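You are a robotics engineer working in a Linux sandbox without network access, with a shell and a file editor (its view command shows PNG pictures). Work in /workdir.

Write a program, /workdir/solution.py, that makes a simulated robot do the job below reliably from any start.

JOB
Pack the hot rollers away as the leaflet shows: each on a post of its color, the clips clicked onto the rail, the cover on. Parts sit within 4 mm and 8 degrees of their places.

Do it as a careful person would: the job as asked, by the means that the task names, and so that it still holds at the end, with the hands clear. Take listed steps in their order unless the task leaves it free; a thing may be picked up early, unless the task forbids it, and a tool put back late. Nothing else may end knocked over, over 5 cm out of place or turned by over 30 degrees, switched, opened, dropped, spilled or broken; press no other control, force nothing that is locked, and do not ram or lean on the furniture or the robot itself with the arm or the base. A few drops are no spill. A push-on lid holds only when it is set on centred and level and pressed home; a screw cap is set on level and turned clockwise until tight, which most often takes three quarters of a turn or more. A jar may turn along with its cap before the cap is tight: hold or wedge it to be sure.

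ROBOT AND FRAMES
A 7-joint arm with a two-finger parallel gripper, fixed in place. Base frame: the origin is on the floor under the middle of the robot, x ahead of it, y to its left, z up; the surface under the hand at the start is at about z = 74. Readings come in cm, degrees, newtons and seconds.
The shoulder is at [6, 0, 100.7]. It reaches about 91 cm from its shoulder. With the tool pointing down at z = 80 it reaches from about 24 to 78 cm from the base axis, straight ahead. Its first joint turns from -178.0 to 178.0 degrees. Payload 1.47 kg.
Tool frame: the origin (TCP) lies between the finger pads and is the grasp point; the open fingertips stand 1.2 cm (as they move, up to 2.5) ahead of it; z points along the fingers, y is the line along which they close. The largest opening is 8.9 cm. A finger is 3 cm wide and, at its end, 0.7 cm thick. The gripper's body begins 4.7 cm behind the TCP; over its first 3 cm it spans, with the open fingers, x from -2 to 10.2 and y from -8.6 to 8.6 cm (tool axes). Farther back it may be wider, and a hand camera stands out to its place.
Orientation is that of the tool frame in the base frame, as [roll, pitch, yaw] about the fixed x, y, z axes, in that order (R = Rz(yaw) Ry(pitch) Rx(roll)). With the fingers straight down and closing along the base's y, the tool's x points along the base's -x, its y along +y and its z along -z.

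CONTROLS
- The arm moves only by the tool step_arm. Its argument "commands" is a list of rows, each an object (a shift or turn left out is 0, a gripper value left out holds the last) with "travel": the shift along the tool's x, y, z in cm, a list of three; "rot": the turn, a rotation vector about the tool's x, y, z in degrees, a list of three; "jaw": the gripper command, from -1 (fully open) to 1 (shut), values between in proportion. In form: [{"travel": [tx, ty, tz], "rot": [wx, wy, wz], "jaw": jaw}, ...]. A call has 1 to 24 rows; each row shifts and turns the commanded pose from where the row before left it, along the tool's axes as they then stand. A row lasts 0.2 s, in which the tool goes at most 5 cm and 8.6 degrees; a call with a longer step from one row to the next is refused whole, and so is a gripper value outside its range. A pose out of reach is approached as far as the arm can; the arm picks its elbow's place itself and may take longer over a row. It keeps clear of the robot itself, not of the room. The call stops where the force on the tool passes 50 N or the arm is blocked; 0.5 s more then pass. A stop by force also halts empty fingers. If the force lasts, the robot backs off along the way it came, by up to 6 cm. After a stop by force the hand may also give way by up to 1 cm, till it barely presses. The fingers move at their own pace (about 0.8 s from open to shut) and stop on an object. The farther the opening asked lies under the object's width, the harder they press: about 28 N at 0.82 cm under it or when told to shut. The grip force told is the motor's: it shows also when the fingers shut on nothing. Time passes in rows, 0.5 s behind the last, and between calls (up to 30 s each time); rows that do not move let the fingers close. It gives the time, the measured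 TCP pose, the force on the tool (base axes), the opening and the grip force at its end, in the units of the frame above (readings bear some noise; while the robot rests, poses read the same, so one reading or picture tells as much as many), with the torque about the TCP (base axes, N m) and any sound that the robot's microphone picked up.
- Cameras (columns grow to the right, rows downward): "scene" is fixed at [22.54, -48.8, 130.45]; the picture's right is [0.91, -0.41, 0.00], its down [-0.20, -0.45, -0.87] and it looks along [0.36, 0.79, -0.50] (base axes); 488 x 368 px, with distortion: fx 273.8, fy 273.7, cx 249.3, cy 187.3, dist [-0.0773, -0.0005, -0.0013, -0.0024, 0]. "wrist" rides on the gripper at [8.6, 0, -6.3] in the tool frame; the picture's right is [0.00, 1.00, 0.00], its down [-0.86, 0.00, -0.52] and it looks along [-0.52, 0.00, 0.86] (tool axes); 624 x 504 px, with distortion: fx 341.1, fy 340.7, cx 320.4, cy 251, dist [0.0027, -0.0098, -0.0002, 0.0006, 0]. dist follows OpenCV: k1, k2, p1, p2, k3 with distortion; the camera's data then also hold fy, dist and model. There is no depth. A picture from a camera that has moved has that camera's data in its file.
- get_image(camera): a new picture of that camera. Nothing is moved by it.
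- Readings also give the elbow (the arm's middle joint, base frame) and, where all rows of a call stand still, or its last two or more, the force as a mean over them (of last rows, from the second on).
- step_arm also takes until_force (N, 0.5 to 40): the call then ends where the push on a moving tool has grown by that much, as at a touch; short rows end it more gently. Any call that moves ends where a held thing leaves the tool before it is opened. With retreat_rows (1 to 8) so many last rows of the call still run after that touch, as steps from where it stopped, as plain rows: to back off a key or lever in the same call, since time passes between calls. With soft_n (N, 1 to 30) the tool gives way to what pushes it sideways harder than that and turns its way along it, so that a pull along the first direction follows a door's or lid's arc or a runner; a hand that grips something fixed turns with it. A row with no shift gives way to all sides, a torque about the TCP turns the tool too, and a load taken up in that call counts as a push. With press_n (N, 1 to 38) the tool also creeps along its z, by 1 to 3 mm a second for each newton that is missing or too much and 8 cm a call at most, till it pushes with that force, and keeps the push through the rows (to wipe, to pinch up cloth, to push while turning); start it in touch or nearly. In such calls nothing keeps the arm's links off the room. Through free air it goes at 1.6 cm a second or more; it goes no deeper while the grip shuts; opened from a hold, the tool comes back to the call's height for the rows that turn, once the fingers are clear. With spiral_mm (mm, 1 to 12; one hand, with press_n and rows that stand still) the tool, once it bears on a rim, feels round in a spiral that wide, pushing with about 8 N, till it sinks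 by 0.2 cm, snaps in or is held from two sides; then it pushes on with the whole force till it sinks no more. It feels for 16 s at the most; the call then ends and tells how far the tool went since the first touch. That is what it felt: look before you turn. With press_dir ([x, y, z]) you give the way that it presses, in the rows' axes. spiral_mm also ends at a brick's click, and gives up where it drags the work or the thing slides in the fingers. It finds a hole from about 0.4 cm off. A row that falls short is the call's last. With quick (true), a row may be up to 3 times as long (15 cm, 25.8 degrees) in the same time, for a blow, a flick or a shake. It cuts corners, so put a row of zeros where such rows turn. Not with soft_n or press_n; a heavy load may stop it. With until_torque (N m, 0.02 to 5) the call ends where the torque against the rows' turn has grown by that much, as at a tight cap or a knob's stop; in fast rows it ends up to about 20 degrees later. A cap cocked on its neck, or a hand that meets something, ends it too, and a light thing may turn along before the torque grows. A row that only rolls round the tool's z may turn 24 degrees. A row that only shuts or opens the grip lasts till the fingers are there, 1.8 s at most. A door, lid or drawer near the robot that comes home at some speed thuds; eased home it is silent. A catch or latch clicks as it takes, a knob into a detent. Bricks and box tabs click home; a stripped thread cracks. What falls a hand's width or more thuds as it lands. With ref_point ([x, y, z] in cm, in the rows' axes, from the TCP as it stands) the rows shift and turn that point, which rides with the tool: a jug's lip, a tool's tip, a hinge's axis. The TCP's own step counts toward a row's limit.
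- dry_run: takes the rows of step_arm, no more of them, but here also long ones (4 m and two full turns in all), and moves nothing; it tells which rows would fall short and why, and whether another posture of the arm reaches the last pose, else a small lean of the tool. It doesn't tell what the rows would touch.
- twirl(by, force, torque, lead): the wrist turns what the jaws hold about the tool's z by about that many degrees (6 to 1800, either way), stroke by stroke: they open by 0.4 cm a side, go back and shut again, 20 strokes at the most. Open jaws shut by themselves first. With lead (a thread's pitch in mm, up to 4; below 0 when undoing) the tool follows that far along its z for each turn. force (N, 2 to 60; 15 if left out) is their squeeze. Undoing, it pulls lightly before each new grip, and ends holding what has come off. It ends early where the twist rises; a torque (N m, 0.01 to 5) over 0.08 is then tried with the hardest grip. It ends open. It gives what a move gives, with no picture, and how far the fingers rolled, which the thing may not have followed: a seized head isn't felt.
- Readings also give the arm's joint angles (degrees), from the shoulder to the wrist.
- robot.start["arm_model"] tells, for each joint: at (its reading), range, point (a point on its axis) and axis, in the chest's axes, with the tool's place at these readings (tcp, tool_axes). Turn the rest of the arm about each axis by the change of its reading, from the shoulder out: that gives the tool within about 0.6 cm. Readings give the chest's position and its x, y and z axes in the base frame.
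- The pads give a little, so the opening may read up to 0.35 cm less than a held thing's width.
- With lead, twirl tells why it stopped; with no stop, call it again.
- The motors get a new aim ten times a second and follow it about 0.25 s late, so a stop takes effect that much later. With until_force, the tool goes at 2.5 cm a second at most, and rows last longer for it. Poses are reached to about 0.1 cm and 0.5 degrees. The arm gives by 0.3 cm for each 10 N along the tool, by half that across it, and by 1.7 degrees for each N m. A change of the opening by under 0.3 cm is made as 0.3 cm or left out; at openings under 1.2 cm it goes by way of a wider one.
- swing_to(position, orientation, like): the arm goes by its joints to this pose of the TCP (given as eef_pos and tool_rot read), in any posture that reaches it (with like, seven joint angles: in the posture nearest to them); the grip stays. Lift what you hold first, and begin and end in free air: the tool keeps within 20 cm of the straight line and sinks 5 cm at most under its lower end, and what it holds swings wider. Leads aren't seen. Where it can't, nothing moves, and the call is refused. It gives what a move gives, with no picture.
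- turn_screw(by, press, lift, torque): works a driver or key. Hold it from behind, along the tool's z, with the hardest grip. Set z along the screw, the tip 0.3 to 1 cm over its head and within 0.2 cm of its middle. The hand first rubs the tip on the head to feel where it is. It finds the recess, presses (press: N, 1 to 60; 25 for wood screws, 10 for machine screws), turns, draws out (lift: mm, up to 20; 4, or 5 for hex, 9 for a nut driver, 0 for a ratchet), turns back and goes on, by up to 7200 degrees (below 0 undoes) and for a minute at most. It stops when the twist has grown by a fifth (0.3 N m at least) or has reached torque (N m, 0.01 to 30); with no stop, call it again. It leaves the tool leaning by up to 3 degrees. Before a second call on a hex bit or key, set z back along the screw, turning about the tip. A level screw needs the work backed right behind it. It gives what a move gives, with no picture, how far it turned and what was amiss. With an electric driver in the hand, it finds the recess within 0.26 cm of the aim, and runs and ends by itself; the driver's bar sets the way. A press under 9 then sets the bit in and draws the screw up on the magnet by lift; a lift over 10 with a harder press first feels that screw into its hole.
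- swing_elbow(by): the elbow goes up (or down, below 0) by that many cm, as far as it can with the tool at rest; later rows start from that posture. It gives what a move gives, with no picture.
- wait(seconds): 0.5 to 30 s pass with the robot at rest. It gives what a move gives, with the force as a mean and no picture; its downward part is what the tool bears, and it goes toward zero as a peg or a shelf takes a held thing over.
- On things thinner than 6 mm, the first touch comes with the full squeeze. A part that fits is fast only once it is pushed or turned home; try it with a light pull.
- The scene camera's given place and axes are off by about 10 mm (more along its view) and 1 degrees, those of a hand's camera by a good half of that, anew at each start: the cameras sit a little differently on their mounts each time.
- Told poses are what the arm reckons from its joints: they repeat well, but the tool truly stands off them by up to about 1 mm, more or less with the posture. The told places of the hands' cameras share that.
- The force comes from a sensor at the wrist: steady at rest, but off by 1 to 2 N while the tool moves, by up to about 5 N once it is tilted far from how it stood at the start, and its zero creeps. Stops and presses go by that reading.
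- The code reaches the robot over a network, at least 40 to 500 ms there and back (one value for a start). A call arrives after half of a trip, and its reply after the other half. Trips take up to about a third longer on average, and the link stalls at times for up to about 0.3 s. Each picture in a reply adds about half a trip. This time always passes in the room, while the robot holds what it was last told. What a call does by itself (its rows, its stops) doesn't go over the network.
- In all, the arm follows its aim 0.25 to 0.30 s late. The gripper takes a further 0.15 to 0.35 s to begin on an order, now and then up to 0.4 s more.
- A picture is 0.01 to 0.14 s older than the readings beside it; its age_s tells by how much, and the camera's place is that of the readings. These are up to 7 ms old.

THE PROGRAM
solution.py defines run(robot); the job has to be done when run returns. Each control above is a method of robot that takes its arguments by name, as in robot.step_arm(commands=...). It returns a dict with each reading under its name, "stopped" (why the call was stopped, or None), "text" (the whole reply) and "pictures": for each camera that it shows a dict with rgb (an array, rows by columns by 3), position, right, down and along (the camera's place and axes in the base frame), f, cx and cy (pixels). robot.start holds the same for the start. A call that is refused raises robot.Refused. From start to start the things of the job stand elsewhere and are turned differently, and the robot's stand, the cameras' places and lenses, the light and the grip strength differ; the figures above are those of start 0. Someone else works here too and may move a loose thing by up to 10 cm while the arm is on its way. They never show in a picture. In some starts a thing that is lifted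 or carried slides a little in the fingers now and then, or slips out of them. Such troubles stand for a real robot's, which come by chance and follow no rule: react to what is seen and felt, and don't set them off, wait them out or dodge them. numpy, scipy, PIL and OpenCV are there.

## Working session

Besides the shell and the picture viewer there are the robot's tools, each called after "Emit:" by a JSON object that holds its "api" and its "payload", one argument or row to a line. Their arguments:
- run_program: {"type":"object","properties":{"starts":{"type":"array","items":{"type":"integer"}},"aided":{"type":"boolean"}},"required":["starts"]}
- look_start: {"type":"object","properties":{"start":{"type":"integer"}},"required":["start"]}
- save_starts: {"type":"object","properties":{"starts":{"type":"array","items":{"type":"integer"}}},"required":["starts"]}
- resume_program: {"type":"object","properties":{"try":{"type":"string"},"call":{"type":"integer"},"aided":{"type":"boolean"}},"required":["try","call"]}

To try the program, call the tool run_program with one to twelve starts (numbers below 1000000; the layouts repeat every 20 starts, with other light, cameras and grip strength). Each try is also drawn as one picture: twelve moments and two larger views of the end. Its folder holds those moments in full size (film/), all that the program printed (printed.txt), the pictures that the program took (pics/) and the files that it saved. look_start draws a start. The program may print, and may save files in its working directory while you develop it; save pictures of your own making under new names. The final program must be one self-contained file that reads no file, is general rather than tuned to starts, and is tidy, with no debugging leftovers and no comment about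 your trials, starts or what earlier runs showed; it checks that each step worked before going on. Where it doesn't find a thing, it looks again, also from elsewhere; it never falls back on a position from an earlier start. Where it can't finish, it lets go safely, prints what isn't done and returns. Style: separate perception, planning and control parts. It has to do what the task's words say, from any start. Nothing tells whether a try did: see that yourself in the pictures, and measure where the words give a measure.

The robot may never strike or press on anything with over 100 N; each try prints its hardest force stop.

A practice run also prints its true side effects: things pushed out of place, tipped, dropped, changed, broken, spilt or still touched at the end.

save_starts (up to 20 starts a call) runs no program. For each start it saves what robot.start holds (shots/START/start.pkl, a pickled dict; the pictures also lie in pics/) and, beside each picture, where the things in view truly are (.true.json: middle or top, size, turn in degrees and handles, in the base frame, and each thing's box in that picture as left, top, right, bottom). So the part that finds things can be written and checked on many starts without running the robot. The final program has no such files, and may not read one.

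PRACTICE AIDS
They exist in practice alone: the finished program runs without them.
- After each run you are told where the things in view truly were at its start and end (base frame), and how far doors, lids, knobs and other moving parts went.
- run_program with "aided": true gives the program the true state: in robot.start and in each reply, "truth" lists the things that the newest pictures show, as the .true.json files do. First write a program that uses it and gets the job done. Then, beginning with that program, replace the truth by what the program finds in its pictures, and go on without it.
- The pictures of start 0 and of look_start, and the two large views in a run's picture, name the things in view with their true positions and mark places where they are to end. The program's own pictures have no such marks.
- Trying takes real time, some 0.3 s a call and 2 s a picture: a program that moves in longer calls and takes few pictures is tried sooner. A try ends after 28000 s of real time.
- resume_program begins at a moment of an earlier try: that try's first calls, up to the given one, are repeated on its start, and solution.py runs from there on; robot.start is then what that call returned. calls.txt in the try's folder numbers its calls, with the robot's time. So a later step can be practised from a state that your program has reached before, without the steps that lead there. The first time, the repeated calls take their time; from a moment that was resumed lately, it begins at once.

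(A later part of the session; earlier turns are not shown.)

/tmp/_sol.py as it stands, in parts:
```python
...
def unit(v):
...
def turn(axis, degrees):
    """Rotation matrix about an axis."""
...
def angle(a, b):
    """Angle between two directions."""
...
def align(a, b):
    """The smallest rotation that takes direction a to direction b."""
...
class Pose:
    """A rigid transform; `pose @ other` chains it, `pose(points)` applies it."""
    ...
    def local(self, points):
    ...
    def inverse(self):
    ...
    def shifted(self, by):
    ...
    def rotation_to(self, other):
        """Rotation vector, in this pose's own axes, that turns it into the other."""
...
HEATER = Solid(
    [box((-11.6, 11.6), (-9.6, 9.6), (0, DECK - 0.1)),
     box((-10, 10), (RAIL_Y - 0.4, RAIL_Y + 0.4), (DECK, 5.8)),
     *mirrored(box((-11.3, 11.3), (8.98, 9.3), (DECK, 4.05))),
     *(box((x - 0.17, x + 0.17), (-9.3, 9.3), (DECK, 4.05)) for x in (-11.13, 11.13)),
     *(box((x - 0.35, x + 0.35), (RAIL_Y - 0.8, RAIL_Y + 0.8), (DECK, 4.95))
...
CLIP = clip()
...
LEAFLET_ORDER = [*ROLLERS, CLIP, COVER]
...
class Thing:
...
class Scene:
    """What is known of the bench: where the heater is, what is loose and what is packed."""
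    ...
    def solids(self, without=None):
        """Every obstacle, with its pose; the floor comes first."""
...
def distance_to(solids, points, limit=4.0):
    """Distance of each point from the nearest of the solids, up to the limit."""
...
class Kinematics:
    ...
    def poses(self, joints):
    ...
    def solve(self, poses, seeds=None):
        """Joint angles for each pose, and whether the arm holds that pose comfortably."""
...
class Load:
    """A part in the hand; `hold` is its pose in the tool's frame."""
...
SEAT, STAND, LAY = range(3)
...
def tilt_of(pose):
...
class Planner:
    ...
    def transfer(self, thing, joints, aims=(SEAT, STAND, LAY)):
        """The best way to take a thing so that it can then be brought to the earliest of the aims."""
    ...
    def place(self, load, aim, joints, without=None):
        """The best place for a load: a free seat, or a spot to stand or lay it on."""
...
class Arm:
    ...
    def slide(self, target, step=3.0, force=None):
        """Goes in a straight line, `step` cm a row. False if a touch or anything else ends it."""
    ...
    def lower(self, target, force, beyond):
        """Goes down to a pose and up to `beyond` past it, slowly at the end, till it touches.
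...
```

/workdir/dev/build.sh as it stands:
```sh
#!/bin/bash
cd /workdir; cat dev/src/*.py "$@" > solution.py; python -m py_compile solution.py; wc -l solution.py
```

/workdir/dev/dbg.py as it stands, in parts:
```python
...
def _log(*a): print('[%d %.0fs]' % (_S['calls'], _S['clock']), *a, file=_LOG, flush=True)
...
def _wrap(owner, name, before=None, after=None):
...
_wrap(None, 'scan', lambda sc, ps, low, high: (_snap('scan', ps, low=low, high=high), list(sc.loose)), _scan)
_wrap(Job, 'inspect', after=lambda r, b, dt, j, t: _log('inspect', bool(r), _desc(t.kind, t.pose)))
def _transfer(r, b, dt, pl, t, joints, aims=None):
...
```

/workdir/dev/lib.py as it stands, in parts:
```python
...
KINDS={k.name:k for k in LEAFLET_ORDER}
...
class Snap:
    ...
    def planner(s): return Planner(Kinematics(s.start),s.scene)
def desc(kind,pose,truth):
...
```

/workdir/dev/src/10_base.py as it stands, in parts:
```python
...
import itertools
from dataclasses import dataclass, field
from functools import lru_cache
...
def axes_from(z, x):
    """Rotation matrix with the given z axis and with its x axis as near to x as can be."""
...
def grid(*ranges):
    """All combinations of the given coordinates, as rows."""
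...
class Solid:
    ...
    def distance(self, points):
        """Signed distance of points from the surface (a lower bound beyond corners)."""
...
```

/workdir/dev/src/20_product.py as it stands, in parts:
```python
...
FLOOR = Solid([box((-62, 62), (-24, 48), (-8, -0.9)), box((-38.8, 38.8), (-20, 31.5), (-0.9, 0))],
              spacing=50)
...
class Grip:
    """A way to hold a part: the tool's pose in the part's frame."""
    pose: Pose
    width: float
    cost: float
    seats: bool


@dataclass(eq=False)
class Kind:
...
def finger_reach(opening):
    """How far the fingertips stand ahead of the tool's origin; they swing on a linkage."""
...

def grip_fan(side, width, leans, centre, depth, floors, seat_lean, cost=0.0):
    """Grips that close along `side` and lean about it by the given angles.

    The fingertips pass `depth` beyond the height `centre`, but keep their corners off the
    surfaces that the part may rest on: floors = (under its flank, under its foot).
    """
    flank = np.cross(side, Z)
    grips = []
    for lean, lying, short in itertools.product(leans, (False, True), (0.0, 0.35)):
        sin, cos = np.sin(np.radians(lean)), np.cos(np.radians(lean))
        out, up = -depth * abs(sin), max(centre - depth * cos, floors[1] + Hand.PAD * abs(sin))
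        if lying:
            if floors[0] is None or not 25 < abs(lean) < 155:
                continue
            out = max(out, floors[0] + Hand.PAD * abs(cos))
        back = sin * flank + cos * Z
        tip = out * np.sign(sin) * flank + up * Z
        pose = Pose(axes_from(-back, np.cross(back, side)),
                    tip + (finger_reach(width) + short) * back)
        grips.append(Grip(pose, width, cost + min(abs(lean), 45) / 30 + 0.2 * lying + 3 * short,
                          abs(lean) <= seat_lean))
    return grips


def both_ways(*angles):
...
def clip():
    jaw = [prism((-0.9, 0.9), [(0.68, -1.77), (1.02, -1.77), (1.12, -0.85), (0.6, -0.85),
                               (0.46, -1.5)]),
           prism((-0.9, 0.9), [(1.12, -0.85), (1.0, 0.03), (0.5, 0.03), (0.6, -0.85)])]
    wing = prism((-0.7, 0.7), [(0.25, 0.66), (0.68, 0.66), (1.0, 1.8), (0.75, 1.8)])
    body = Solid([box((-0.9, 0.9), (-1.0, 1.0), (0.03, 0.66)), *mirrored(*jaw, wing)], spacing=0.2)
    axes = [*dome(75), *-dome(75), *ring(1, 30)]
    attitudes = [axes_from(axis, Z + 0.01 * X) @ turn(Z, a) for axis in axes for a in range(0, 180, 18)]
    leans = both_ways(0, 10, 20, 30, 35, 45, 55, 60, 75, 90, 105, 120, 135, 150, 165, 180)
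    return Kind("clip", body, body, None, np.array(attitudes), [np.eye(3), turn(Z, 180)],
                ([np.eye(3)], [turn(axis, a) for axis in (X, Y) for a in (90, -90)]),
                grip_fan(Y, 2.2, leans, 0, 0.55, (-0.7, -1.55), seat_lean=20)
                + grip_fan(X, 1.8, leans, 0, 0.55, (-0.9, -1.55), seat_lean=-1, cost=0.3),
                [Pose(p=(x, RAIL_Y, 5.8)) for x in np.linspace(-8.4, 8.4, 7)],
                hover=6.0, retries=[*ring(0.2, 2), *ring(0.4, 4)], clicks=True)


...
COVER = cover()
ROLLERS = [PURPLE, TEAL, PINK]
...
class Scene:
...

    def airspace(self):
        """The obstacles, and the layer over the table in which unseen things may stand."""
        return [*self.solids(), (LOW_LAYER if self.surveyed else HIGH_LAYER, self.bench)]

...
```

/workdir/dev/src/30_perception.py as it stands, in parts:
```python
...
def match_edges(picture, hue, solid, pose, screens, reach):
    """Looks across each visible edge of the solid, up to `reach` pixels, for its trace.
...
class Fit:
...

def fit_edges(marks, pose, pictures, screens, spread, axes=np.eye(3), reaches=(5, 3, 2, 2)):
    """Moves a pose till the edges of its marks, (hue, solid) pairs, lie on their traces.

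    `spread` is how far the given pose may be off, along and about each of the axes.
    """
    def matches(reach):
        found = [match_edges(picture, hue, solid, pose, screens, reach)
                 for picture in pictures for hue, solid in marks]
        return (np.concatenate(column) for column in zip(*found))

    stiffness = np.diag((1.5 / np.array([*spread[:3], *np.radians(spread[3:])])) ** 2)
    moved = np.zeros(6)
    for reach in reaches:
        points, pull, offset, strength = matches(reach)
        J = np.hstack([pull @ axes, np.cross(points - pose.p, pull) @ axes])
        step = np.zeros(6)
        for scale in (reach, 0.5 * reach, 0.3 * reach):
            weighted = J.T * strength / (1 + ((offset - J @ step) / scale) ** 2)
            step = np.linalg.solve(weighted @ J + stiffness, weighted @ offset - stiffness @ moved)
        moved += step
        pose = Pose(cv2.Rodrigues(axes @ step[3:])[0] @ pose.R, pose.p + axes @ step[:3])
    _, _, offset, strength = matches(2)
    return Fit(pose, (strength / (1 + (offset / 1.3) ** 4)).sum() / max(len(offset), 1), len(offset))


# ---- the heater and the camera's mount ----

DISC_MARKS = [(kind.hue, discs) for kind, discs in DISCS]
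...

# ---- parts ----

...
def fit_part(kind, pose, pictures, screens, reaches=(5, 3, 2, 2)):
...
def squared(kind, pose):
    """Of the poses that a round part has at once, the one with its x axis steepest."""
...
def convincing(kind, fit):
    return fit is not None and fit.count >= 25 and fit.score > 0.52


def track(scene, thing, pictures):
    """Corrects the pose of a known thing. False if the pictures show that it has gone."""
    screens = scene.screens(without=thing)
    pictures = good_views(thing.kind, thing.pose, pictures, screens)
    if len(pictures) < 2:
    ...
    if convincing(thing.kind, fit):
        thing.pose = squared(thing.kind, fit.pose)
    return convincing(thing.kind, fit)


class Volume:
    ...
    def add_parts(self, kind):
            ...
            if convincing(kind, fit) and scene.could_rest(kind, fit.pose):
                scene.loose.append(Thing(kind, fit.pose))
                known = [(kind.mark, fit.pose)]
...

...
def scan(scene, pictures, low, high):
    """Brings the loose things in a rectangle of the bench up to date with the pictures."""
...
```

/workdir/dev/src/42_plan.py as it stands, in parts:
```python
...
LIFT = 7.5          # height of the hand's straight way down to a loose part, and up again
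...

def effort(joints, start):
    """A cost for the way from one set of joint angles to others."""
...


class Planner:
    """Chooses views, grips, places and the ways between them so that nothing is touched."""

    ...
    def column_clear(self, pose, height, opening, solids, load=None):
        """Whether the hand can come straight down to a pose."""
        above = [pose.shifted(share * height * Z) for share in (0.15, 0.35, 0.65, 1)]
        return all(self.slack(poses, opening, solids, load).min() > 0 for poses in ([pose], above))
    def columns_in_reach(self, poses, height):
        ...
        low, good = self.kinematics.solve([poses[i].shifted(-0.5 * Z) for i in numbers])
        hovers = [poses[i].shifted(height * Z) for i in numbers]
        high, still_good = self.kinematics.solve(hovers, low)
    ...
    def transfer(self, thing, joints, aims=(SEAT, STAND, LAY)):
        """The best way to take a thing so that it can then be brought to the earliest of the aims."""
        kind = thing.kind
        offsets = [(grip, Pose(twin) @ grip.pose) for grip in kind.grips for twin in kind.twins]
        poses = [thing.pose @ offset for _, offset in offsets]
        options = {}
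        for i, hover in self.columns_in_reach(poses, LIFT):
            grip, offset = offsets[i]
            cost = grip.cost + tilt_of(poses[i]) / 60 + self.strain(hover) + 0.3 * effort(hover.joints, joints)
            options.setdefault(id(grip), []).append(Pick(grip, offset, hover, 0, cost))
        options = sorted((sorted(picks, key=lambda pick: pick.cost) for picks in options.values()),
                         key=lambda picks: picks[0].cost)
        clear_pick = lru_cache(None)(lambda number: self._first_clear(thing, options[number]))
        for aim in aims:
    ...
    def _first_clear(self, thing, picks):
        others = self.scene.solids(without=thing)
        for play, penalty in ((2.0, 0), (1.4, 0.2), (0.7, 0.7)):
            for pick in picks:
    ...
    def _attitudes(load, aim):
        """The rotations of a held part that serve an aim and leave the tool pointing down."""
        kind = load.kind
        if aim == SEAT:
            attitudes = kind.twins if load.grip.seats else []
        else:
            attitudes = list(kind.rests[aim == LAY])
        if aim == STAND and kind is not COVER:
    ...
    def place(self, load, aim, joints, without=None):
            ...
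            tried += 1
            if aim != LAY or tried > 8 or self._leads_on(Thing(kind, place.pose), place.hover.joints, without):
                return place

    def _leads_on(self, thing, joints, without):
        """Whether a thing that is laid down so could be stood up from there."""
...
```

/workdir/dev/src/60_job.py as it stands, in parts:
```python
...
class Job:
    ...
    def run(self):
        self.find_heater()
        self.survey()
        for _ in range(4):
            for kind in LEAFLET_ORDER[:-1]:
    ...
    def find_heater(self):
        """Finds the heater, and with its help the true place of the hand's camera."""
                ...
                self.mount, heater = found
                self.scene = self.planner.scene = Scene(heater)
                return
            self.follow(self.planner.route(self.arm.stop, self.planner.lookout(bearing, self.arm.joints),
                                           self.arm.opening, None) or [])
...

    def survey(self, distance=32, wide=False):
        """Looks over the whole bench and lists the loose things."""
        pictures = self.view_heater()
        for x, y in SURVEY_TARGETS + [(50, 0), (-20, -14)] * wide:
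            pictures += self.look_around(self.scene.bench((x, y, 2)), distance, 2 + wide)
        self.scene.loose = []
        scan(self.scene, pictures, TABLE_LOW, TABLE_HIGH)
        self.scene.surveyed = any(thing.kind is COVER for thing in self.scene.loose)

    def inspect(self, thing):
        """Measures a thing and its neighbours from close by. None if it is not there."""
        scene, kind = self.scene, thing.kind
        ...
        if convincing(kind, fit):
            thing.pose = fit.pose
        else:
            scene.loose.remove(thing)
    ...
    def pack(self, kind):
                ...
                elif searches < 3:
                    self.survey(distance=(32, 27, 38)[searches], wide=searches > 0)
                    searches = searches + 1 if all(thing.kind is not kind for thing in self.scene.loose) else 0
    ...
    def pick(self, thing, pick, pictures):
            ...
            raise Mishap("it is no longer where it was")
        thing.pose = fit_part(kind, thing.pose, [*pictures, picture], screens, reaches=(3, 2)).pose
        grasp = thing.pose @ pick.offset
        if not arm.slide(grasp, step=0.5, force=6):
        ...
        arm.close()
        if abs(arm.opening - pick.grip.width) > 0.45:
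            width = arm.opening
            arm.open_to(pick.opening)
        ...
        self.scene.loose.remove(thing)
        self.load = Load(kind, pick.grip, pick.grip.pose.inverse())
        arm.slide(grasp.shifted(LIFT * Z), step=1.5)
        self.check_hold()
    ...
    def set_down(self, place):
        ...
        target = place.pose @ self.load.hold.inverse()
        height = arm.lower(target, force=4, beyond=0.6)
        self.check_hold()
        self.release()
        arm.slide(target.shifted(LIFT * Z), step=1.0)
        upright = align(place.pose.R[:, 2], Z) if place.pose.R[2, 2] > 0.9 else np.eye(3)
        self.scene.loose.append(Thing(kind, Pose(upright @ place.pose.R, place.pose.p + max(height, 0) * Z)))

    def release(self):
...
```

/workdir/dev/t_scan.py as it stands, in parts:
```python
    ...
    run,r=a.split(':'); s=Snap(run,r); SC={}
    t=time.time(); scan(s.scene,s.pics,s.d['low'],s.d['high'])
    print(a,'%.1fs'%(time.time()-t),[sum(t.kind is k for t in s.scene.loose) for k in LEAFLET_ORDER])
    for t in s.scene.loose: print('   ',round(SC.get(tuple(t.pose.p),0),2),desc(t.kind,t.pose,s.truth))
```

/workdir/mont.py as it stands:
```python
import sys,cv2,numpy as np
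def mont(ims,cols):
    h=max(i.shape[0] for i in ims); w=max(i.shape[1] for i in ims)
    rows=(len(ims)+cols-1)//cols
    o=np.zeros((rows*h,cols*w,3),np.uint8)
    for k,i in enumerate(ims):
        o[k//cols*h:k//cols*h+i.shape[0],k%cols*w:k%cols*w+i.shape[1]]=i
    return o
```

```bash
cd /workdir; python - <<'EOF'
import re
p='dev/src/30_perception.py'; s=open(p).read()
a=s.index('def fit_edges('); b=s.index('# ---- the heater and the camera')
s=s[:a]+'''def match_marks(picture, marks, pose, screens, reach):
    """`match_edges` for several marks, given as (hue, solid) pairs."""
    found = [match_edges(picture, hue, solid, pose, screens, reach) for hue, solid in marks]
    return [np.concatenate(column) for column in zip(*found)]


def fit_edges(marks, pose, pictures, screens, spread, axes=np.eye(3), reaches=(5, 3, 2, 2)):
    """Moves a pose till the edges of its marks lie on their traces.

    `spread` is how far the given pose may be off, along and about each of the axes. As the
    camera's place is a little uncertain too, each of several pictures may shift by a hair.
    """
    hair = 0.02 if len(pictures) > 1 else 1e-4
    stiffness = np.diag((1.5 / np.array([*spread[:3], *np.radians(spread[3:]),
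                                         *[hair] * 2 * len(pictures)])) ** 2)
    moved = np.zeros(len(stiffness))

    def equations(reach):
        rows = []
        for i, picture in enumerate(pictures):
            own, across = slice(6 + 2 * i, 8 + 2 * i), picture.camera.R[:, :2]
            points, pull, offset, strength = match_marks(
                picture, marks, pose.shifted(across @ moved[own]), screens, reach)
            J = np.zeros((len(points), len(moved)))
            J[:, :3], J[:, 3:6], J[:, own] = pull @ axes, np.cross(points - pose.p, pull) @ axes, pull @ across
            rows.append((J, offset, strength))
        return (np.concatenate(column) for column in zip(*rows))

    for reach in reaches:
        J, offset, strength = equations(reach)
        step = np.zeros(len(moved))
        for scale in (reach, 0.5 * reach, 0.3 * reach):
            weighted = J.T * strength / (1 + ((offset - J @ step) / scale) ** 2)
            step = np.linalg.solve(weighted @ J + stiffness, weighted @ offset - stiffness @ moved)
        moved += step
        pose = Pose(cv2.Rodrigues(axes @ step[3:6])[0] @ pose.R, pose.p + axes @ step[:3])
    _, offset, strength = equations(2)
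    return Fit(pose, (strength / (1 + (offset / 1.3) ** 4)).sum() / max(len(offset), 1), len(offset))


'''+s[b:]
a=s.index('# ---- parts ----')
s=s[:a]+'''def refine_mount(pictures, mount, heater):
    """A finer mount and heater pose, from all pictures that show some of the bare discs."""
    mount_stiffness = np.diag([4.0] * 6 + [0] * 4)
    view_stiffness = np.diag(1 / np.array([0.04] * 3 + [0.06] * 3) ** 2)
    for reach in (4, 3, 2, 2):
        H = mount_stiffness + 1e-3 * np.eye(10)
        g = -mount_stiffness @ [*mount.p, *Pose().rotation_to(mount), 0, 0, 0, 0]
        for picture in pictures:
            camera = picture.camera = picture.told @ mount
            points, pull, offset, strength = match_marks(picture, DISC_MARKS, heater, [(HEATER, heater)], reach)
            if len(points) < 40 or strength.mean() < 0.7:
                continue
            J = np.hstack([-pull @ camera.R, -np.radians(np.cross(points - camera.p, pull)) @ camera.R,
                           pull, np.radians(np.cross(points - heater.p, pull))[:, 2:]])
            weighted = 4 * J.T * strength / (1 + (1.5 * offset / reach) ** 2)
            A, b = weighted @ J, weighted @ offset
            own_error = A[:, :6] @ np.linalg.inv(A[:6, :6] + view_stiffness)
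            H, g = H + A - own_error @ A[:6], g + b - own_error @ b[:6]
        x = np.linalg.solve(H, g)
        mount = mount @ Pose(cv2.Rodrigues(np.radians(x[3:6]))[0], x[:3])
        heater = Pose(turn(Z, x[9]) @ heater.R, heater.p + x[6:9])
    for picture in pictures:
        picture.camera = picture.told @ mount
    return mount, heater


'''+s[a:]
open(p,'w').write(s)
p='dev/t_scan.py'; s=open(p).read()
s=s.replace("    t=time.time(); scan","""    if r=='r002':
        c=Snap(run,'r001'); m,h=refine_mount(c.pics+s.pics,s.mount,s.scene.bench); s.scene=Scene(h); print(m.p,Pose().rotation_to(m),h.p)
    t=time.time(); scan""")
s=s.replace("    for t in s.scene.loose: print(","    if not V: print('   ',[float(round(SC.get(tuple(t.pose.p),0),2)) for t in s.scene.loose]); print('    ',' '.join(desc(t.kind,t.pose,s.truth).split('err')[1] for t in s.scene.loose))\n    for t in s.scene.loose*V: print(")
open(p,'w').write(s)
EOF
python dev/t_scan.py 009_start0:r002 009_start10:r002 009_start12:r002 009_start17:r002
```

```text
[ 0.12 -0.3  -0.16] [ 0.12 -0.5  -0.36] [54.14 35.94 74.99]
      rough clip [67.14 31.45 81.34] tilt122 err[ 5.44 26.55  5.54] T90 -> (np.float64(0.49), 427, 'clip [68.22 31.49 81.  ] tilt68 err[ 6.52 26.59  5.2 ] T90')
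      rough clip [66.14 32.95 82.84] tilt90 err[ 4.44 28.05  7.04] T90 -> (np.float64(0.51), 495, 'clip [64.89 32.56 83.47] tilt54 err[27.39  2.46  7.67] T90')
009_start0:r002 10.4s [2, 2, 3, 7, 1]
    [0.91, 0.96, 0.95, 0.91, 0.8, 0.95, 0.94, 0.93, 0.78, 0.79, 0.77, 0.66, 0.72, 0.77, 0.73]
     [ 0.1  -0.12  0.1 ] T0 [ 0.05 -0.06  0.05] T0 [ 0.05 -0.11 -0.02] T0 [ 0.04 -0.09  0.08] T0 [ 0.05 -0.15 -0.03] T90 [ 0.05 -0.1   0.03] T0 [ 0.06 -0.07  0.06] T0 [ 0.08 -0.06 -0.  ] T0 [ 0.05 -0.01 -0.06] T90 [ 0.02 -0.12 -0.13] T93 [ 0.06 -0.06 -0.08] T90 [ 0.06 -0.   -0.02] T119 [ 0.04 -0.06 -0.03] T90 [ 0.04  0.01 -0.1 ] T75 [ 0.04 -0.06 -0.04] T90
[ 0.35 -0.27  0.14] [ 0.03 -0.15 -0.16] [19.69 63.72 74.91]
      rough pink r [76.   37.4  88.26] tilt88 err[ 21.5  -12.3   10.26] T0 -> (np.float64(0.46), 114, 'pink r [76.94 37.13 87.75] tilt72 err[ 22.44 -12.57   9.75] T0')
      rough pink r [77.77 37.05 87.26] tilt58 err[ 23.27 -12.65   9.26] T0 -> (np.float64(0.47), 113, 'pink r [76.9  37.15 87.77] tilt72 err[ 22.4  -12.55   9.77] T0')
      rough clip [32.4  69.42 80.76] tilt63 err[-5.8  15.92  4.96] T90 -> (np.float64(0.48), 433, 'clip [33.18 69.99 80.64] tilt51 err[-5.02 16.49  4.84] T90')
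009_start10:r002 11.8s [2, 2, 3, 7, 1]
    [0.88, 0.89, 0.95, 0.91, 0.87, 0.96, 0.96, 0.97, 0.81, 0.82, 0.82, 0.83, 0.79, 0.8, 0.81]
     [-0.03 -0.05 -0.01] T0 [-0.12  0.08 -0.03] T0 [-0.14  0.06 -0.1 ] T0 [-0.08  0.09 -0.11] T0 [-0.12  0.02 -0.03] T0 [-0.12  0.08 -0.1 ] T0 [-0.19  0.04 -0.07] T0 [-0.11  0.06 -0.06] T0 [-0.1   0.16 -0.11] T90 [-0.09  0.11 -0.14] T90 [-0.14  0.15 -0.1 ] T90 [-0.09  0.06 -0.1 ] T90 [-0.17  0.09 -0.1 ] T90 [-0.15  0.12 -0.06] T90 [-0.17  0.04 -0.09] T90
[-0.36 -0.05 -0.72] [ 0.76 -0.8  -0.41] [53.97 46.06 74.9 ]
      rough clip [66.95 51.6  79.25] tilt55 err[18.05 31.1   3.45] T90 -> (np.float64(0.49), 365, 'clip [67.83 51.35 78.79] tilt88 err[18.93 30.85  2.99] T90')
009_start12:r002 13.4s [2, 2, 3, 7, 1]
    [0.98, 0.95, 0.9, 0.95, 0.93, 0.96, 0.95, 0.92, 0.77, 0.78, 0.73, 0.82, 0.83, 0.81, 0.76]
     [-0.14  0.03 -0.02] T0 [-0.06  0.05 -0.03] T0 [-0.07  0.08 -0.05] T0 [-0.08  0.04 -0.06] T0 [-0.05  0.06 -0.05] T0 [-0.05  0.05 -0.03] T0 [-0.07  0.06 -0.06] T0 [-0.06  0.05 -0.06] T0 [-0.03  0.06 -0.04] T90 [-0.04  0.04 -0.1 ] T90 [-0.04  0.05  0.03] T94 [-0.06  0.07 -0.1 ] T90 [-0.07  0.04 -0.12] T90 [-0.09 -0.02 -0.14] T90 [-0.07  0.08 -0.07] T90
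[ 0.17 -0.49  0.64] [-0.11 -0.79 -0.14] [ 44.15 -19.01  74.94]
009_start17:r002 11.9s [2, 2, 3, 7, 1]
    [0.98, 0.92, 0.93, 0.93, 0.85, 0.97, 0.96, 0.92, 0.71, 0.77, 0.68, 0.82, 0.71, 0.77, 0.67]
     [ 0.09 -0.03  0.01] T0 [ 0.11 -0.01 -0.03] T0 [ 0.1  -0.04 -0.08] T0 [ 0.13 -0.02 -0.04] T0 [ 0.12 -0.04 -0.08] T0 [ 0.13 -0.02 -0.05] T0 [ 0.12 -0.03 -0.06] T0 [ 0.08 -0.02 -0.01] T90 [ 0.13 -0.01 -0.08] T90 [ 0.11 -0.05 -0.06] T90 [ 0.13 -0.02 -0.05] T90 [ 0.04 -0.08 -0.1 ] T92 [ 0.1  -0.   -0.06] T90 [ 0.11 -0.03 -0.08] T90 [ 0.12 -0.01 -0.03] T90
```

```bash
cd /workdir; python - <<'EOF'
p='dev/src/60_job.py'; s=open(p).read()
s=s.replace('''        self.find_heater()
        self.survey()
''','''        pictures = self.find_heater()
        overview = self.overview()
        self.mount, heater = refine_mount(pictures + overview, self.mount, self.scene.heater)
        self.scene.bench = self.scene.heater = heater
        self.take_stock(overview)
''')
s=s.replace('''                self.scene = self.planner.scene = Scene(heater)
                return
''','''                self.scene = self.planner.scene = Scene(heater)
                return pictures
''')
s=s.replace('''    def survey(self, distance=32, wide=False):
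        """Looks over the whole bench and lists the loose things."""
''','''    def overview(self, distance=32, wide=False):
        """Pictures of the whole bench."""
''')
s=s.replace('''distance, 2 + wide)
        self.scene.loose = []
''','''distance, 2 + wide)
        return pictures

    def take_stock(self, pictures):
        """Lists the loose things anew."""
        self.scene.loose = []
''')
s=s.replace("self.survey(distance=(32, 27, 38)[searches], wide=searches > 0)","self.take_stock(self.overview(distance=(32, 27, 38)[searches], wide=searches > 0))")
open(p,'w').write(s)
p='dev/src/30_perception.py'; s=open(p).read()
s=s.replace("fit.count >= 25 and fit.score > 0.52","fit.count >= 25 and fit.score > (0.55 if kind is CLIP else 0.6)")
open(p,'w').write(s)
EOF
cat > dev/t_plan.py <<'EOF'
exec(open('/workdir/dev/lib.py').read())
for run in sys.argv[1:]:
    s=Snap(run,'r002'); f='/tmp/scene_%s.pkl'%run
    if not os.path.exists(f):
        c=Snap(run,'r001'); m,h=refine_mount(c.pics+s.pics,s.mount,s.scene.bench); s.scene=Scene(h); scan(s.scene,s.pics,s.d['low'],s.d['high'])
        pickle.dump(((h.R,h.p),[(t.kind.name,(t.pose.R,t.pose.p)) for t in s.scene.loose]),open(f,'wb'))
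    h,l=pickle.load(open(f,'rb')); sc=s.scene=Scene(Pose(*h)); sc.loose=[Thing(KINDS[k],Pose(*p)) for k,p in l]; sc.surveyed=True
    pl=s.planner(); print(run); J=s.joints
    for kind in LEAFLET_ORDER:
        n=0
        while n<30 and (ts:=[t for t in sc.loose if t.kind is kind]):
            n+=1
            t=min(ts,key=lambda t:2*t.setbacks+3*(t.pose.R[2,2]<.9)-distance_to(sc.solids(without=t)[1:],t.pose.p[None],8)[0]/4)
            t0=time.time(); r=pl.transfer(t,J); t.setbacks+=1
            if not r:
                print('  NONE',kind.name,sc.bench.local(t.pose.p),t.pose.p,t.pose.R[2],'%.1fs'%(time.time()-t0))
                if t.setbacks>1: sc.loose.remove(t)
                continue
            pk,aim=r; sc.loose.remove(t); load=Load(kind,pk.grip,pk.grip.pose.inverse()); place=pl.place(load,aim,pk.hover.joints)
            print('  ',kind.name[:5],'SEAT STAND LAY'.split()[aim],'w%.1f'%pk.grip.width,'lean',round(angle(pk.grip.pose.R[:,2],-Z)),'tilts',round(tilt_of(pk.hover.pose)),place and round(tilt_of(place.hover.pose)),'open %.1f'%(pk.opening-pk.grip.width),t.pose.R[2].round(1),'%.1fs'%(time.time()-t0))
            if aim==SEAT: sc.packed[kind,place.seat]=sc.heater.inverse()@place.pose
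            else:
                up=align(place.pose.R[:,2],Z) if place.pose.R[2,2]>.9 else np.eye(3)
                sc.loose.append(Thing(kind,Pose(up@place.pose.R,place.pose.p)))
EOF
python dev/t_plan.py 009_start0 009_start10 > /tmp/o1 & python dev/t_plan.py 009_start12 009_start17 > /tmp/o2; wait; cat /tmp/o1 /tmp/o2 | grep -v "SEAT.*lean 0 tilts 0 0"
```

```text
009_start0
   purpl SEAT w3.6 lean 0 tilts 1 0 open 2.0 [ 0. -0.  1.] 0.4s
   teal  SEAT w2.9 lean 40 tilts 48 40 open 2.0 [1. 0. 0.] 0.3s
   clip STAND w2.2 lean 60 tilts 16 60 open 2.0 [-1.   0.1  0.2] 0.5s
   clip STAND w2.2 lean 60 tilts 30 60 open 2.0 [ 1. -0.  0.] 0.6s
   clip STAND w2.2 lean 60 tilts 29 60 open 2.0 [ 1. -0.  0.] 0.2s
  NONE clip [40.35 -5.05  0.29] [49.12 -4.42 75.27] [ 0.85 -0.52 -0.02] 0.1s
   clip LAY w2.2 lean 90 tilts 1 0 open 1.4 [ 1. -0. -0.] 1.1s
   clip STAND w2.2 lean 60 tilts 59 60 open 2.0 [ 0.9  0.1 -0.5] 0.2s
   clip STAND w2.2 lean 60 tilts 30 60 open 2.0 [-1.  0.  0.] 0.3s
   clip STAND w2.2 lean 60 tilts 30 60 open 2.0 [ 1.  0. -0.] 0.3s
  NONE clip [40.35 -5.05  0.29] [49.12 -4.42 75.27] [ 0.85 -0.52 -0.02] 0.1s
   cover SEAT w1.5 lean 20 tilts 20 20 open 2.0 [-0.  0.  1.] 0.3s
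009_start10
   purpl SEAT w3.6 lean 15 tilts 15 15 open 2.0 [ 0. -0.  1.] 0.3s
   clip STAND w2.2 lean 60 tilts 30 60 open 2.0 [ 1. -0.  0.] 0.3s
   clip STAND w2.2 lean 60 tilts 29 60 open 2.0 [ 1. -0.  0.] 0.3s
   clip STAND w2.2 lean 60 tilts 30 60 open 2.0 [ 1. -0.  0.] 0.4s
   clip STAND w2.2 lean 60 tilts 30 60 open 2.0 [ 1. -0. -0.] 0.3s
   clip STAND w2.2 lean 60 tilts 30 60 open 0.7 [1. 0. 0.] 0.2s
   clip STAND w2.2 lean 60 tilts 29 60 open 2.0 [ 1. -0.  0.] 0.3s
   clip STAND w2.2 lean 60 tilts 31 60 open 2.0 [ 1.  0. -0.] 0.2s
   cover SEAT w1.5 lean 30 tilts 30 30 open 2.0 [ 0. -0.  1.] 0.2s
009_start12
   purpl SEAT w3.6 lean 15 tilts 15 15 open 2.0 [ 0. -0.  1.] 0.7s
   purpl SEAT w3.6 lean 15 tilts 15 15 open 2.0 [0. 0. 1.] 0.5s
   pink  SEAT w2.3 lean 0 tilts 1 0 open 2.0 [-0. -0.  1.] 0.4s
   pink  SEAT w2.3 lean 15 tilts 15 15 open 2.0 [-0. -0.  1.] 0.5s
   clip STAND w2.2 lean 30 tilts 60 30 open 2.0 [ 1. -0.  0.] 0.3s
   clip STAND w2.2 lean 60 tilts 30 60 open 2.0 [ 1.  0. -0.] 0.3s
   clip LAY w2.2 lean 105 tilts 14 15 open 2.0 [ 1.  0. -0.] 0.5s
   clip STAND w2.2 lean 60 tilts 30 60 open 2.0 [-1.  0.  0.] 0.4s
  NONE clip [ 34.15 -21.21   0.43] [32.86 11.85 75.33] [ 0.85 -0.53 -0.06] 0.1s
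   clip STAND w2.2 lean 60 tilts 31 60 open 2.0 [ 1.  0. -0.] 0.3s
   clip STAND w2.2 lean 60 tilts 29 60 open 2.0 [ 1. -0.  0.] 0.3s
   clip STAND w2.2 lean 60 tilts 30 60 open 2.0 [ 1. -0. -0.] 0.2s
  NONE clip [ 34.15 -21.21   0.43] [32.86 11.85 75.33] [ 0.85 -0.53 -0.06] 0.1s
   cover STAND w6.8 lean 40 tilts 40 40 open 2.0 [0. 0. 1.] 0.4s
009_start17
   purpl SEAT w3.6 lean 0 tilts 1 0 open 2.0 [-0. -0.  1.] 0.3s
   teal  SEAT w2.9 lean 0 tilts 1 0 open 2.0 [ 0. -0.  1.] 0.3s
   pink  SEAT w2.3 lean 40 tilts 49 40 open 2.0 [ 1. -0.  0.] 0.3s
  NONE clip [40.36 -6.48  0.26] [ 37.74 -59.38  75.2 ] [ 0.89 -0.46 -0.03] 0.1s
   clip LAY w2.2 lean 90 tilts 1 0 open 2.0 [1. 0. 0.] 0.9s
   clip STAND w2.2 lean 60 tilts 30 60 open 2.0 [-1.  0.  0.] 0.7s
   clip STAND w2.2 lean 60 tilts 31 60 open 2.0 [ 1.  0. -0.] 0.3s
   clip STAND w2.2 lean 35 tilts 55 35 open 2.0 [ 1. -0. -0.] 0.3s
   clip STAND w2.2 lean 60 tilts 30 51 open 2.0 [ 1. -0. -0.] 0.3s
   clip STAND w2.2 lean 30 tilts 60 30 open 2.0 [1. 0. 0.] 0.2s
   clip STAND w2.2 lean 60 tilts 30 60 open 2.0 [ 1. -0.  0.] 0.2s
  NONE clip [40.36 -6.48  0.26] [ 37.74 -59.38  75.2 ] [ 0.89 -0.46 -0.03] 0.0s
```

```bash
cd /workdir; python - <<'EOF'
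p='dev/src/20_product.py'; s=open(p).read()
s=s.replace("def grip_fan(side, width, leans, centre, depth, floors, seat_lean, cost=0.0):","def grip_fan(side, width, leans, centre, depth, floors, seat_lean, cost=0.0, shorts=(0.0, 0.35)):")
s=s.replace('''    The fingertips pass `depth` beyond the height `centre`, but keep their corners off the
    surfaces that the part may rest on: floors = (under its flank, under its foot).''','''    The fingertips pass `depth` beyond the height `centre`, less one of the `shorts`, and keep
    their corners off the surfaces that the part may rest on: floors = (flank's, foot's).''')
s=s.replace("itertools.product(leans, (False, True), (0.0, 0.35)):","itertools.product(leans, (False, True), shorts):")
s=s.replace('''seat_lean=-1, cost=0.3),
''','''seat_lean=-1, cost=0.3)
                + [grip for side, width in ((Y, 2.2), (X, 1.8)) for grip in grip_fan(
                    side, width, both_ways(90), 0, 0.55, (None, -1.55), -1, shorts=(0.6, 0.8, 1.0))],
''')
open(p,'w').write(s)
p='dev/src/42_plan.py'; s=open(p).read()
s=s.replace('''def effort(joints, start):''','''def over(pose, height):
    """The pose drawn back by a height, as steeply as can be without brushing along a pad."""
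    side = pose.R[:, 1]
    return pose.shifted(height * unit(Z - side[2] * side))


def effort(joints, start):''')
s=s.replace("above = [pose.shifted(share * height * Z) for share in (0.15, 0.35, 0.65, 1)]","above = [over(pose, share * height) for share in (0.15, 0.35, 0.65, 1)]")
s=s.replace("hovers = [poses[i].shifted(height * Z) for i in numbers]","hovers = [over(poses[i], height) for i in numbers]")
s=s.replace("((2.0, 0), (1.4, 0.2), (0.7, 0.7))","((2.0, 0), (1.4, 0.2), (0.9, 0.5), (0.6, 0.9))")
open(p,'w').write(s)
p='dev/src/60_job.py'; s=open(p).read()
s=s.replace("arm.slide(grasp.shifted(LIFT * Z), step=1.5)","arm.slide(over(grasp, LIFT), step=1.5)")
s=s.replace("arm.slide(target.shifted(LIFT * Z), step=1.0)","arm.slide(over(target, LIFT), step=1.0)")
open(p,'w').write(s)
EOF
python dev/t_plan.py 009_start0 > /tmp/o1 & python dev/t_plan.py 009_start12 009_start17 > /tmp/o2; wait; cat /tmp/o1 /tmp/o2 | grep -E "NONE|LAY|009|cover|0\.[89] -0.5"; dev/build.sh dev/dbg.py
```

```text
009_start0
   clip LAY w2.2 lean 90 tilts 31 0 open 0.6 [ 0.9 -0.5 -0. ] 1.0s
   clip LAY w2.2 lean 90 tilts 1 0 open 1.4 [ 1. -0. -0.] 2.3s
   cover SEAT w1.5 lean 20 tilts 20 20 open 2.0 [-0.  0.  1.] 0.2s
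009_start12
   clip LAY w2.2 lean 105 tilts 14 15 open 2.0 [ 1.  0. -0.] 0.6s
  NONE clip [ 34.15 -21.21   0.43] [32.86 11.85 75.33] [ 0.85 -0.53 -0.06] 0.1s
  NONE clip [ 34.15 -21.21   0.43] [32.86 11.85 75.33] [ 0.85 -0.53 -0.06] 0.1s
   cover STAND w6.8 lean 40 tilts 40 40 open 2.0 [0. 0. 1.] 0.3s
   cover SEAT w1.5 lean 0 tilts 0 0 open 2.0 [0. 0. 1.] 0.1s
009_start17
  NONE clip [40.36 -6.48  0.26] [ 37.74 -59.38  75.2 ] [ 0.89 -0.46 -0.03] 0.0s
   clip LAY w2.2 lean 90 tilts 1 0 open 2.0 [1. 0. 0.] 0.9s
  NONE clip [40.36 -6.48  0.26] [ 37.74 -59.38  75.2 ] [ 0.89 -0.46 -0.03] 0.0s
   cover SEAT w1.5 lean 0 tilts 0 0 open 2.0 [0. 0. 1.] 0.1s
1809 solution.py
```

```bash
cd /workdir; python - <<'EOF'
p='dev/src/20_product.py'; s=open(p).read()
s=s.replace('''    cost: float
    seats: bool

''','''    cost: float
    seats: bool
    square: bool = True  # the pads lie flat on it, so its width and its place between them are known

''',1)
s=s.replace('''    def airspace(self):''','''    def on_floor(self, kind, pose):
        """A measured pose, raised if it dips into the floor."""
        dip = FLOOR.distance(self.bench.local(pose(kind.skin))).min()
        return pose.shifted(max(0.0, -dip) * Z)

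    def airspace(self):''')
open(p,'w').write(s)

p='dev/src/30_perception.py'; s=open(p).read()
s=s.replace("thing.pose = squared(thing.kind, fit.pose)","thing.pose = scene.on_floor(thing.kind, squared(thing.kind, fit.pose))")
s=s.replace("scene.loose.append(Thing(kind, fit.pose))","scene.loose.append(Thing(kind, scene.on_floor(kind, fit.pose)))")
open(p,'w').write(s)

p='dev/src/42_plan.py'; s=open(p).read()
s=s.replace('''class Planner:
''','''def makeshift_grips(kind, pose):
    """Grips from above for a part that lies too awkwardly for the usual ones."""
    length = pose.R[:, 2 if abs(pose.R[2, 2]) < 0.8 else 0]
    for yaw, roll, aside, depth in grid((0, 90, 180, 270), both_ways(0, 12, 24), both_ways(0, 0.9), (0.6, 0.3, 0)):
        R = axes_from(-Z, length) @ turn(Z, yaw) @ turn(X, roll)
        span = kind.mark.corners @ pose.R.T @ R[:, 1]
        width = np.ptp(span)
        tool = Pose(R, pose.p + R @ [aside, span.min() + width / 2, depth - finger_reach(width)])
        yield Grip(pose.inverse() @ tool, width, width / 2 + abs(aside) - 3 * depth + 2, False, square=False)


def settled(kind, pose, floor):
    """The pose into which a part falls when it is let go on a level floor."""
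    ups = [rest[2] for rests in kind.rests for rest in rests]
    if kind in ROLLERS:
        ups.append(unit(pose.R[2] * [1, 1, 0] + 1e-6 * X))
    R = align(pose.R @ max(ups, key=pose.R[2].dot), Z) @ pose.R
    return Pose(R, (*pose.p[:2], floor - (kind.body.corners @ R[2]).min()))


class Planner:
''')
s=s.replace('''        kind = thing.kind
        offsets = [(grip, Pose(twin) @ grip.pose) for grip in kind.grips for twin in kind.twins]
        poses =''','''        kind = thing.kind
        usual = [(grip, Pose(twin) @ grip.pose) for grip in kind.grips for twin in kind.twins]
        plan = self._best_transfer(thing, usual, joints, aims)
        if plan is None and LAY in aims and kind is not COVER:
            makeshift = [(grip, grip.pose) for grip in makeshift_grips(kind, thing.pose)]
            plan = self._best_transfer(thing, makeshift, joints, (LAY,))
        return plan

    def _best_transfer(self, thing, offsets, joints, aims):
        kind = thing.kind
        poses =''')
s=s.replace('''        kind = load.kind
        if aim == SEAT:
            attitudes = kind.twins''','''        kind = load.kind
        if not load.grip.square:
            return [turn(X, 180) @ load.hold.R] if aim == LAY else []
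        if aim == SEAT:
            attitudes = kind.twins''')
s=s.replace('''            if aim != LAY or tried > 8 or self._leads_on(Thing(kind, place.pose), place.hover.joints, without):
                return place''','''            laid = Thing(kind, settled(kind, place.pose, scene.bench.p[2]))
            if aim != LAY or tried > 8 or self._leads_on(laid, place.hover.joints, without):
                return place''')
open(p,'w').write(s)

p='dev/src/60_job.py'; s=open(p).read()
s=s.replace('''        upright = align(place.pose.R[:, 2], Z) if place.pose.R[2, 2] > 0.9 else np.eye(3)
        self.scene.loose.append(Thing(kind, Pose(upright @ place.pose.R, place.pose.p + max(height, 0) * Z)))
''','''        self.scene.loose.append(Thing(kind, settled(kind, place.pose, self.scene.bench.p[2])))
''')
s=s.replace("        height = arm.lower(target, force=4, beyond=0.6)\n","        arm.lower(target, force=4, beyond=0.6)\n")
s=s.replace('''            thing.pose = fit.pose
        else:''','''            thing.pose = scene.on_floor(kind, fit.pose)
        else:''')
s=s.replace('''        thing.pose = fit_part(kind, thing.pose, [*pictures, picture], screens, reaches=(3, 2)).pose
''','''        fit = fit_part(kind, thing.pose, [*pictures, picture], screens, reaches=(3, 2))
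        thing.pose = self.scene.on_floor(kind, fit.pose)
''')
s=s.replace('''        if abs(arm.opening - pick.grip.width) > 0.45:
''','''        least = pick.grip.width if pick.grip.square else np.ptp(kind.mark.corners[:, 0])
        if not least - 0.45 < arm.opening < pick.grip.width + 0.45:
''')
s=s.replace("        self.load = Load(kind, pick.grip, pick.grip.pose.inverse())\n","        self.load = Load(kind, replace(pick.grip, width=arm.opening), pick.grip.pose.inverse())\n")
open(p,'w').write(s)
p='dev/src/10_base.py'; s=open(p).read()
s=s.replace("import dataclass, field","import dataclass, field, replace")
open(p,'w').write(s)
p='dev/t_plan.py'; s=open(p).read()
s=s.replace("sc.surveyed=True","sc.surveyed=True\n    for t in sc.loose: t.pose=sc.on_floor(t.kind,t.pose)")
s=s.replace("sc.loose.append(Thing(kind,Pose(up@place.pose.R,place.pose.p)))","sc.loose.append(Thing(kind,settled(kind,place.pose,sc.bench.p[2])))").replace("'w%.1f'%pk.grip.width","'w%.1f'%pk.grip.width,pk.grip.square")
open(p,'w').write(s)
p='dev/dbg.py'; s=open(p).read()
s=s.replace("_wrap(Job, 'inspect'","_wrap(None, 'refine_mount', after=lambda r, b, dt, *a: _log('refine', r[0].p, Pose().rotation_to(r[0]), r[1].p, np.degrees(np.arctan2(r[1].R[1, 0], r[1].R[0, 0])).round(2)))\n_wrap(Job, 'inspect'")
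open(p,'w').write(s)
EOF
python dev/t_plan.py 009_start0 > /tmp/o1 & python dev/t_plan.py 009_start12 009_start17 > /tmp/o2; wait; cat /tmp/o1 /tmp/o2 | grep -E "NONE|LAY|009|cover|0\.[89] -0.5"; dev/build.sh dev/dbg.py
```

```text
009_start0
   clip LAY w2.2 True lean 90 tilts 31 0 open 1.4 [ 0.9 -0.5 -0. ] 1.0s
   clip LAY w2.2 True lean 90 tilts 1 0 open 0.9 [ 1. -0. -0.] 2.3s
   cover SEAT w1.5 True lean 20 tilts 20 20 open 2.0 [-0.  0.  1.] 0.2s
009_start12
   clip LAY w2.7 False lean 93 tilts 12 0 open 2.0 [ 0.8 -0.5 -0.1] 0.8s
   cover STAND w6.8 True lean 40 tilts 40 40 open 2.0 [0. 0. 1.] 0.4s
   cover SEAT w1.5 True lean 0 tilts 0 0 open 2.0 [0. 0. 1.] 0.1s
009_start17
   clip LAY w4.0 False lean 104 tilts 12 0 open 2.0 [ 0.9 -0.5 -0. ] 1.1s
   clip LAY w2.2 True lean 90 tilts 1 0 open 2.0 [1. 0. 0.] 0.8s
   cover SEAT w1.5 True lean 0 tilts 0 0 open 2.0 [0. 0. 1.] 0.1s
1848 solution.py
```

Emit:
{"api": "run_program", "payload": {
  "starts": [2,17],
  "aided": true
}}

```text
start 2: the simulator could not run this start; take another

start 17: the program ran to its end; ended at 1321 s after 750 calls; force stops 0; side effects: none; picture: runs/010_start17/film.png
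truly, at the start (base frame, cm): large purple roller middle [36.9, -38.5, 78.0], turned 122.0 degrees; large purple roller middle [34.5, -52.9, 78.0], turned 94.0 degrees; medium teal roller middle [50.9, -47.8, 78.0], turned 123.0 degrees; medium teal roller middle [42.7, -57.5, 78.0], turned 5.0 degrees; small pink roller middle [50.8, -61.7, 75.1], turned -9.0 degrees; small pink roller middle [43.7, -52.3, 78.0], turned -156.0 degrees; small pink roller middle [45.1, -40.0, 78.0], turned 147.0 degrees; clear cover middle [35.7, 11.1, 79.8], turned -153.0 degrees; claw clip middle [29.5, -33.5, 75.8], turned -149.0 degrees; claw clip middle [59.9, -46.9, 75.8], turned 98.0 degrees; claw clip middle [29.7, -25.7, 75.8], turned 108.0 degrees; claw clip middle [27.8, -15.1, 75.8], turned -132.0 degrees; claw clip middle [25.3, -41.6, 75.8], turned -172.0 degrees; claw clip middle [37.7, -59.3, 75.3], turned -57.0 degrees; claw clip middle [24.7, -38.0, 75.8], turned 149.0 degrees; roller heater middle [44.0, -19.0, 79.1], turned -90.0 degrees
truly, at the end (base frame, cm): large purple roller middle [49.0, -17.8, 81.6], turned 152.0 degrees; large purple roller middle [49.1, -11.6, 81.6], turned 137.0 degrees; medium teal roller middle [49.0, -26.3, 81.6], turned 134.0 degrees; medium teal roller middle [43.5, -26.4, 81.6], turned 13.0 degrees; small pink roller middle [43.3, -11.2, 81.6], turned -133.0 degrees; small pink roller middle [43.4, -16.1, 81.6], turned -139.0 degrees; small pink roller middle [43.4, -21.1, 81.6], turned 168.0 degrees; clear cover middle [43.9, -19.1, 83.4], turned 90.0 degrees; claw clip middle [38.4, -16.2, 80.7], turned -90.0 degrees; claw clip middle [38.4, -21.8, 80.7], turned -90.0 degrees; claw clip middle [38.4, -19.0, 80.7],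 turned -89.0 degrees; claw clip middle [38.4, -27.4, 80.7], turned -90.0 degrees; claw clip middle [38.4, -10.6, 80.7], turned -90.0 degrees; claw clip middle [38.4, -24.6, 80.7], turned -90.0 degrees; claw clip middle [38.4, -13.4, 80.7], turned -89.0 degrees; roller heater middle [44.0, -19.0, 79.1], turned -90.0 degrees
truly, parts that move: red mailer left inner wall turns from 90 (shut) to 0 (open) degrees: 0 at the start, 0 to 0 on the way, 0 at the end
pink roller: the fingers met something on the way down; looking again
clip: a move was refused: it found no way there; nothing moved; looking again
cover: the heater is not to be seen; looking again
The rollers and clips are packed and the cover is on.
```

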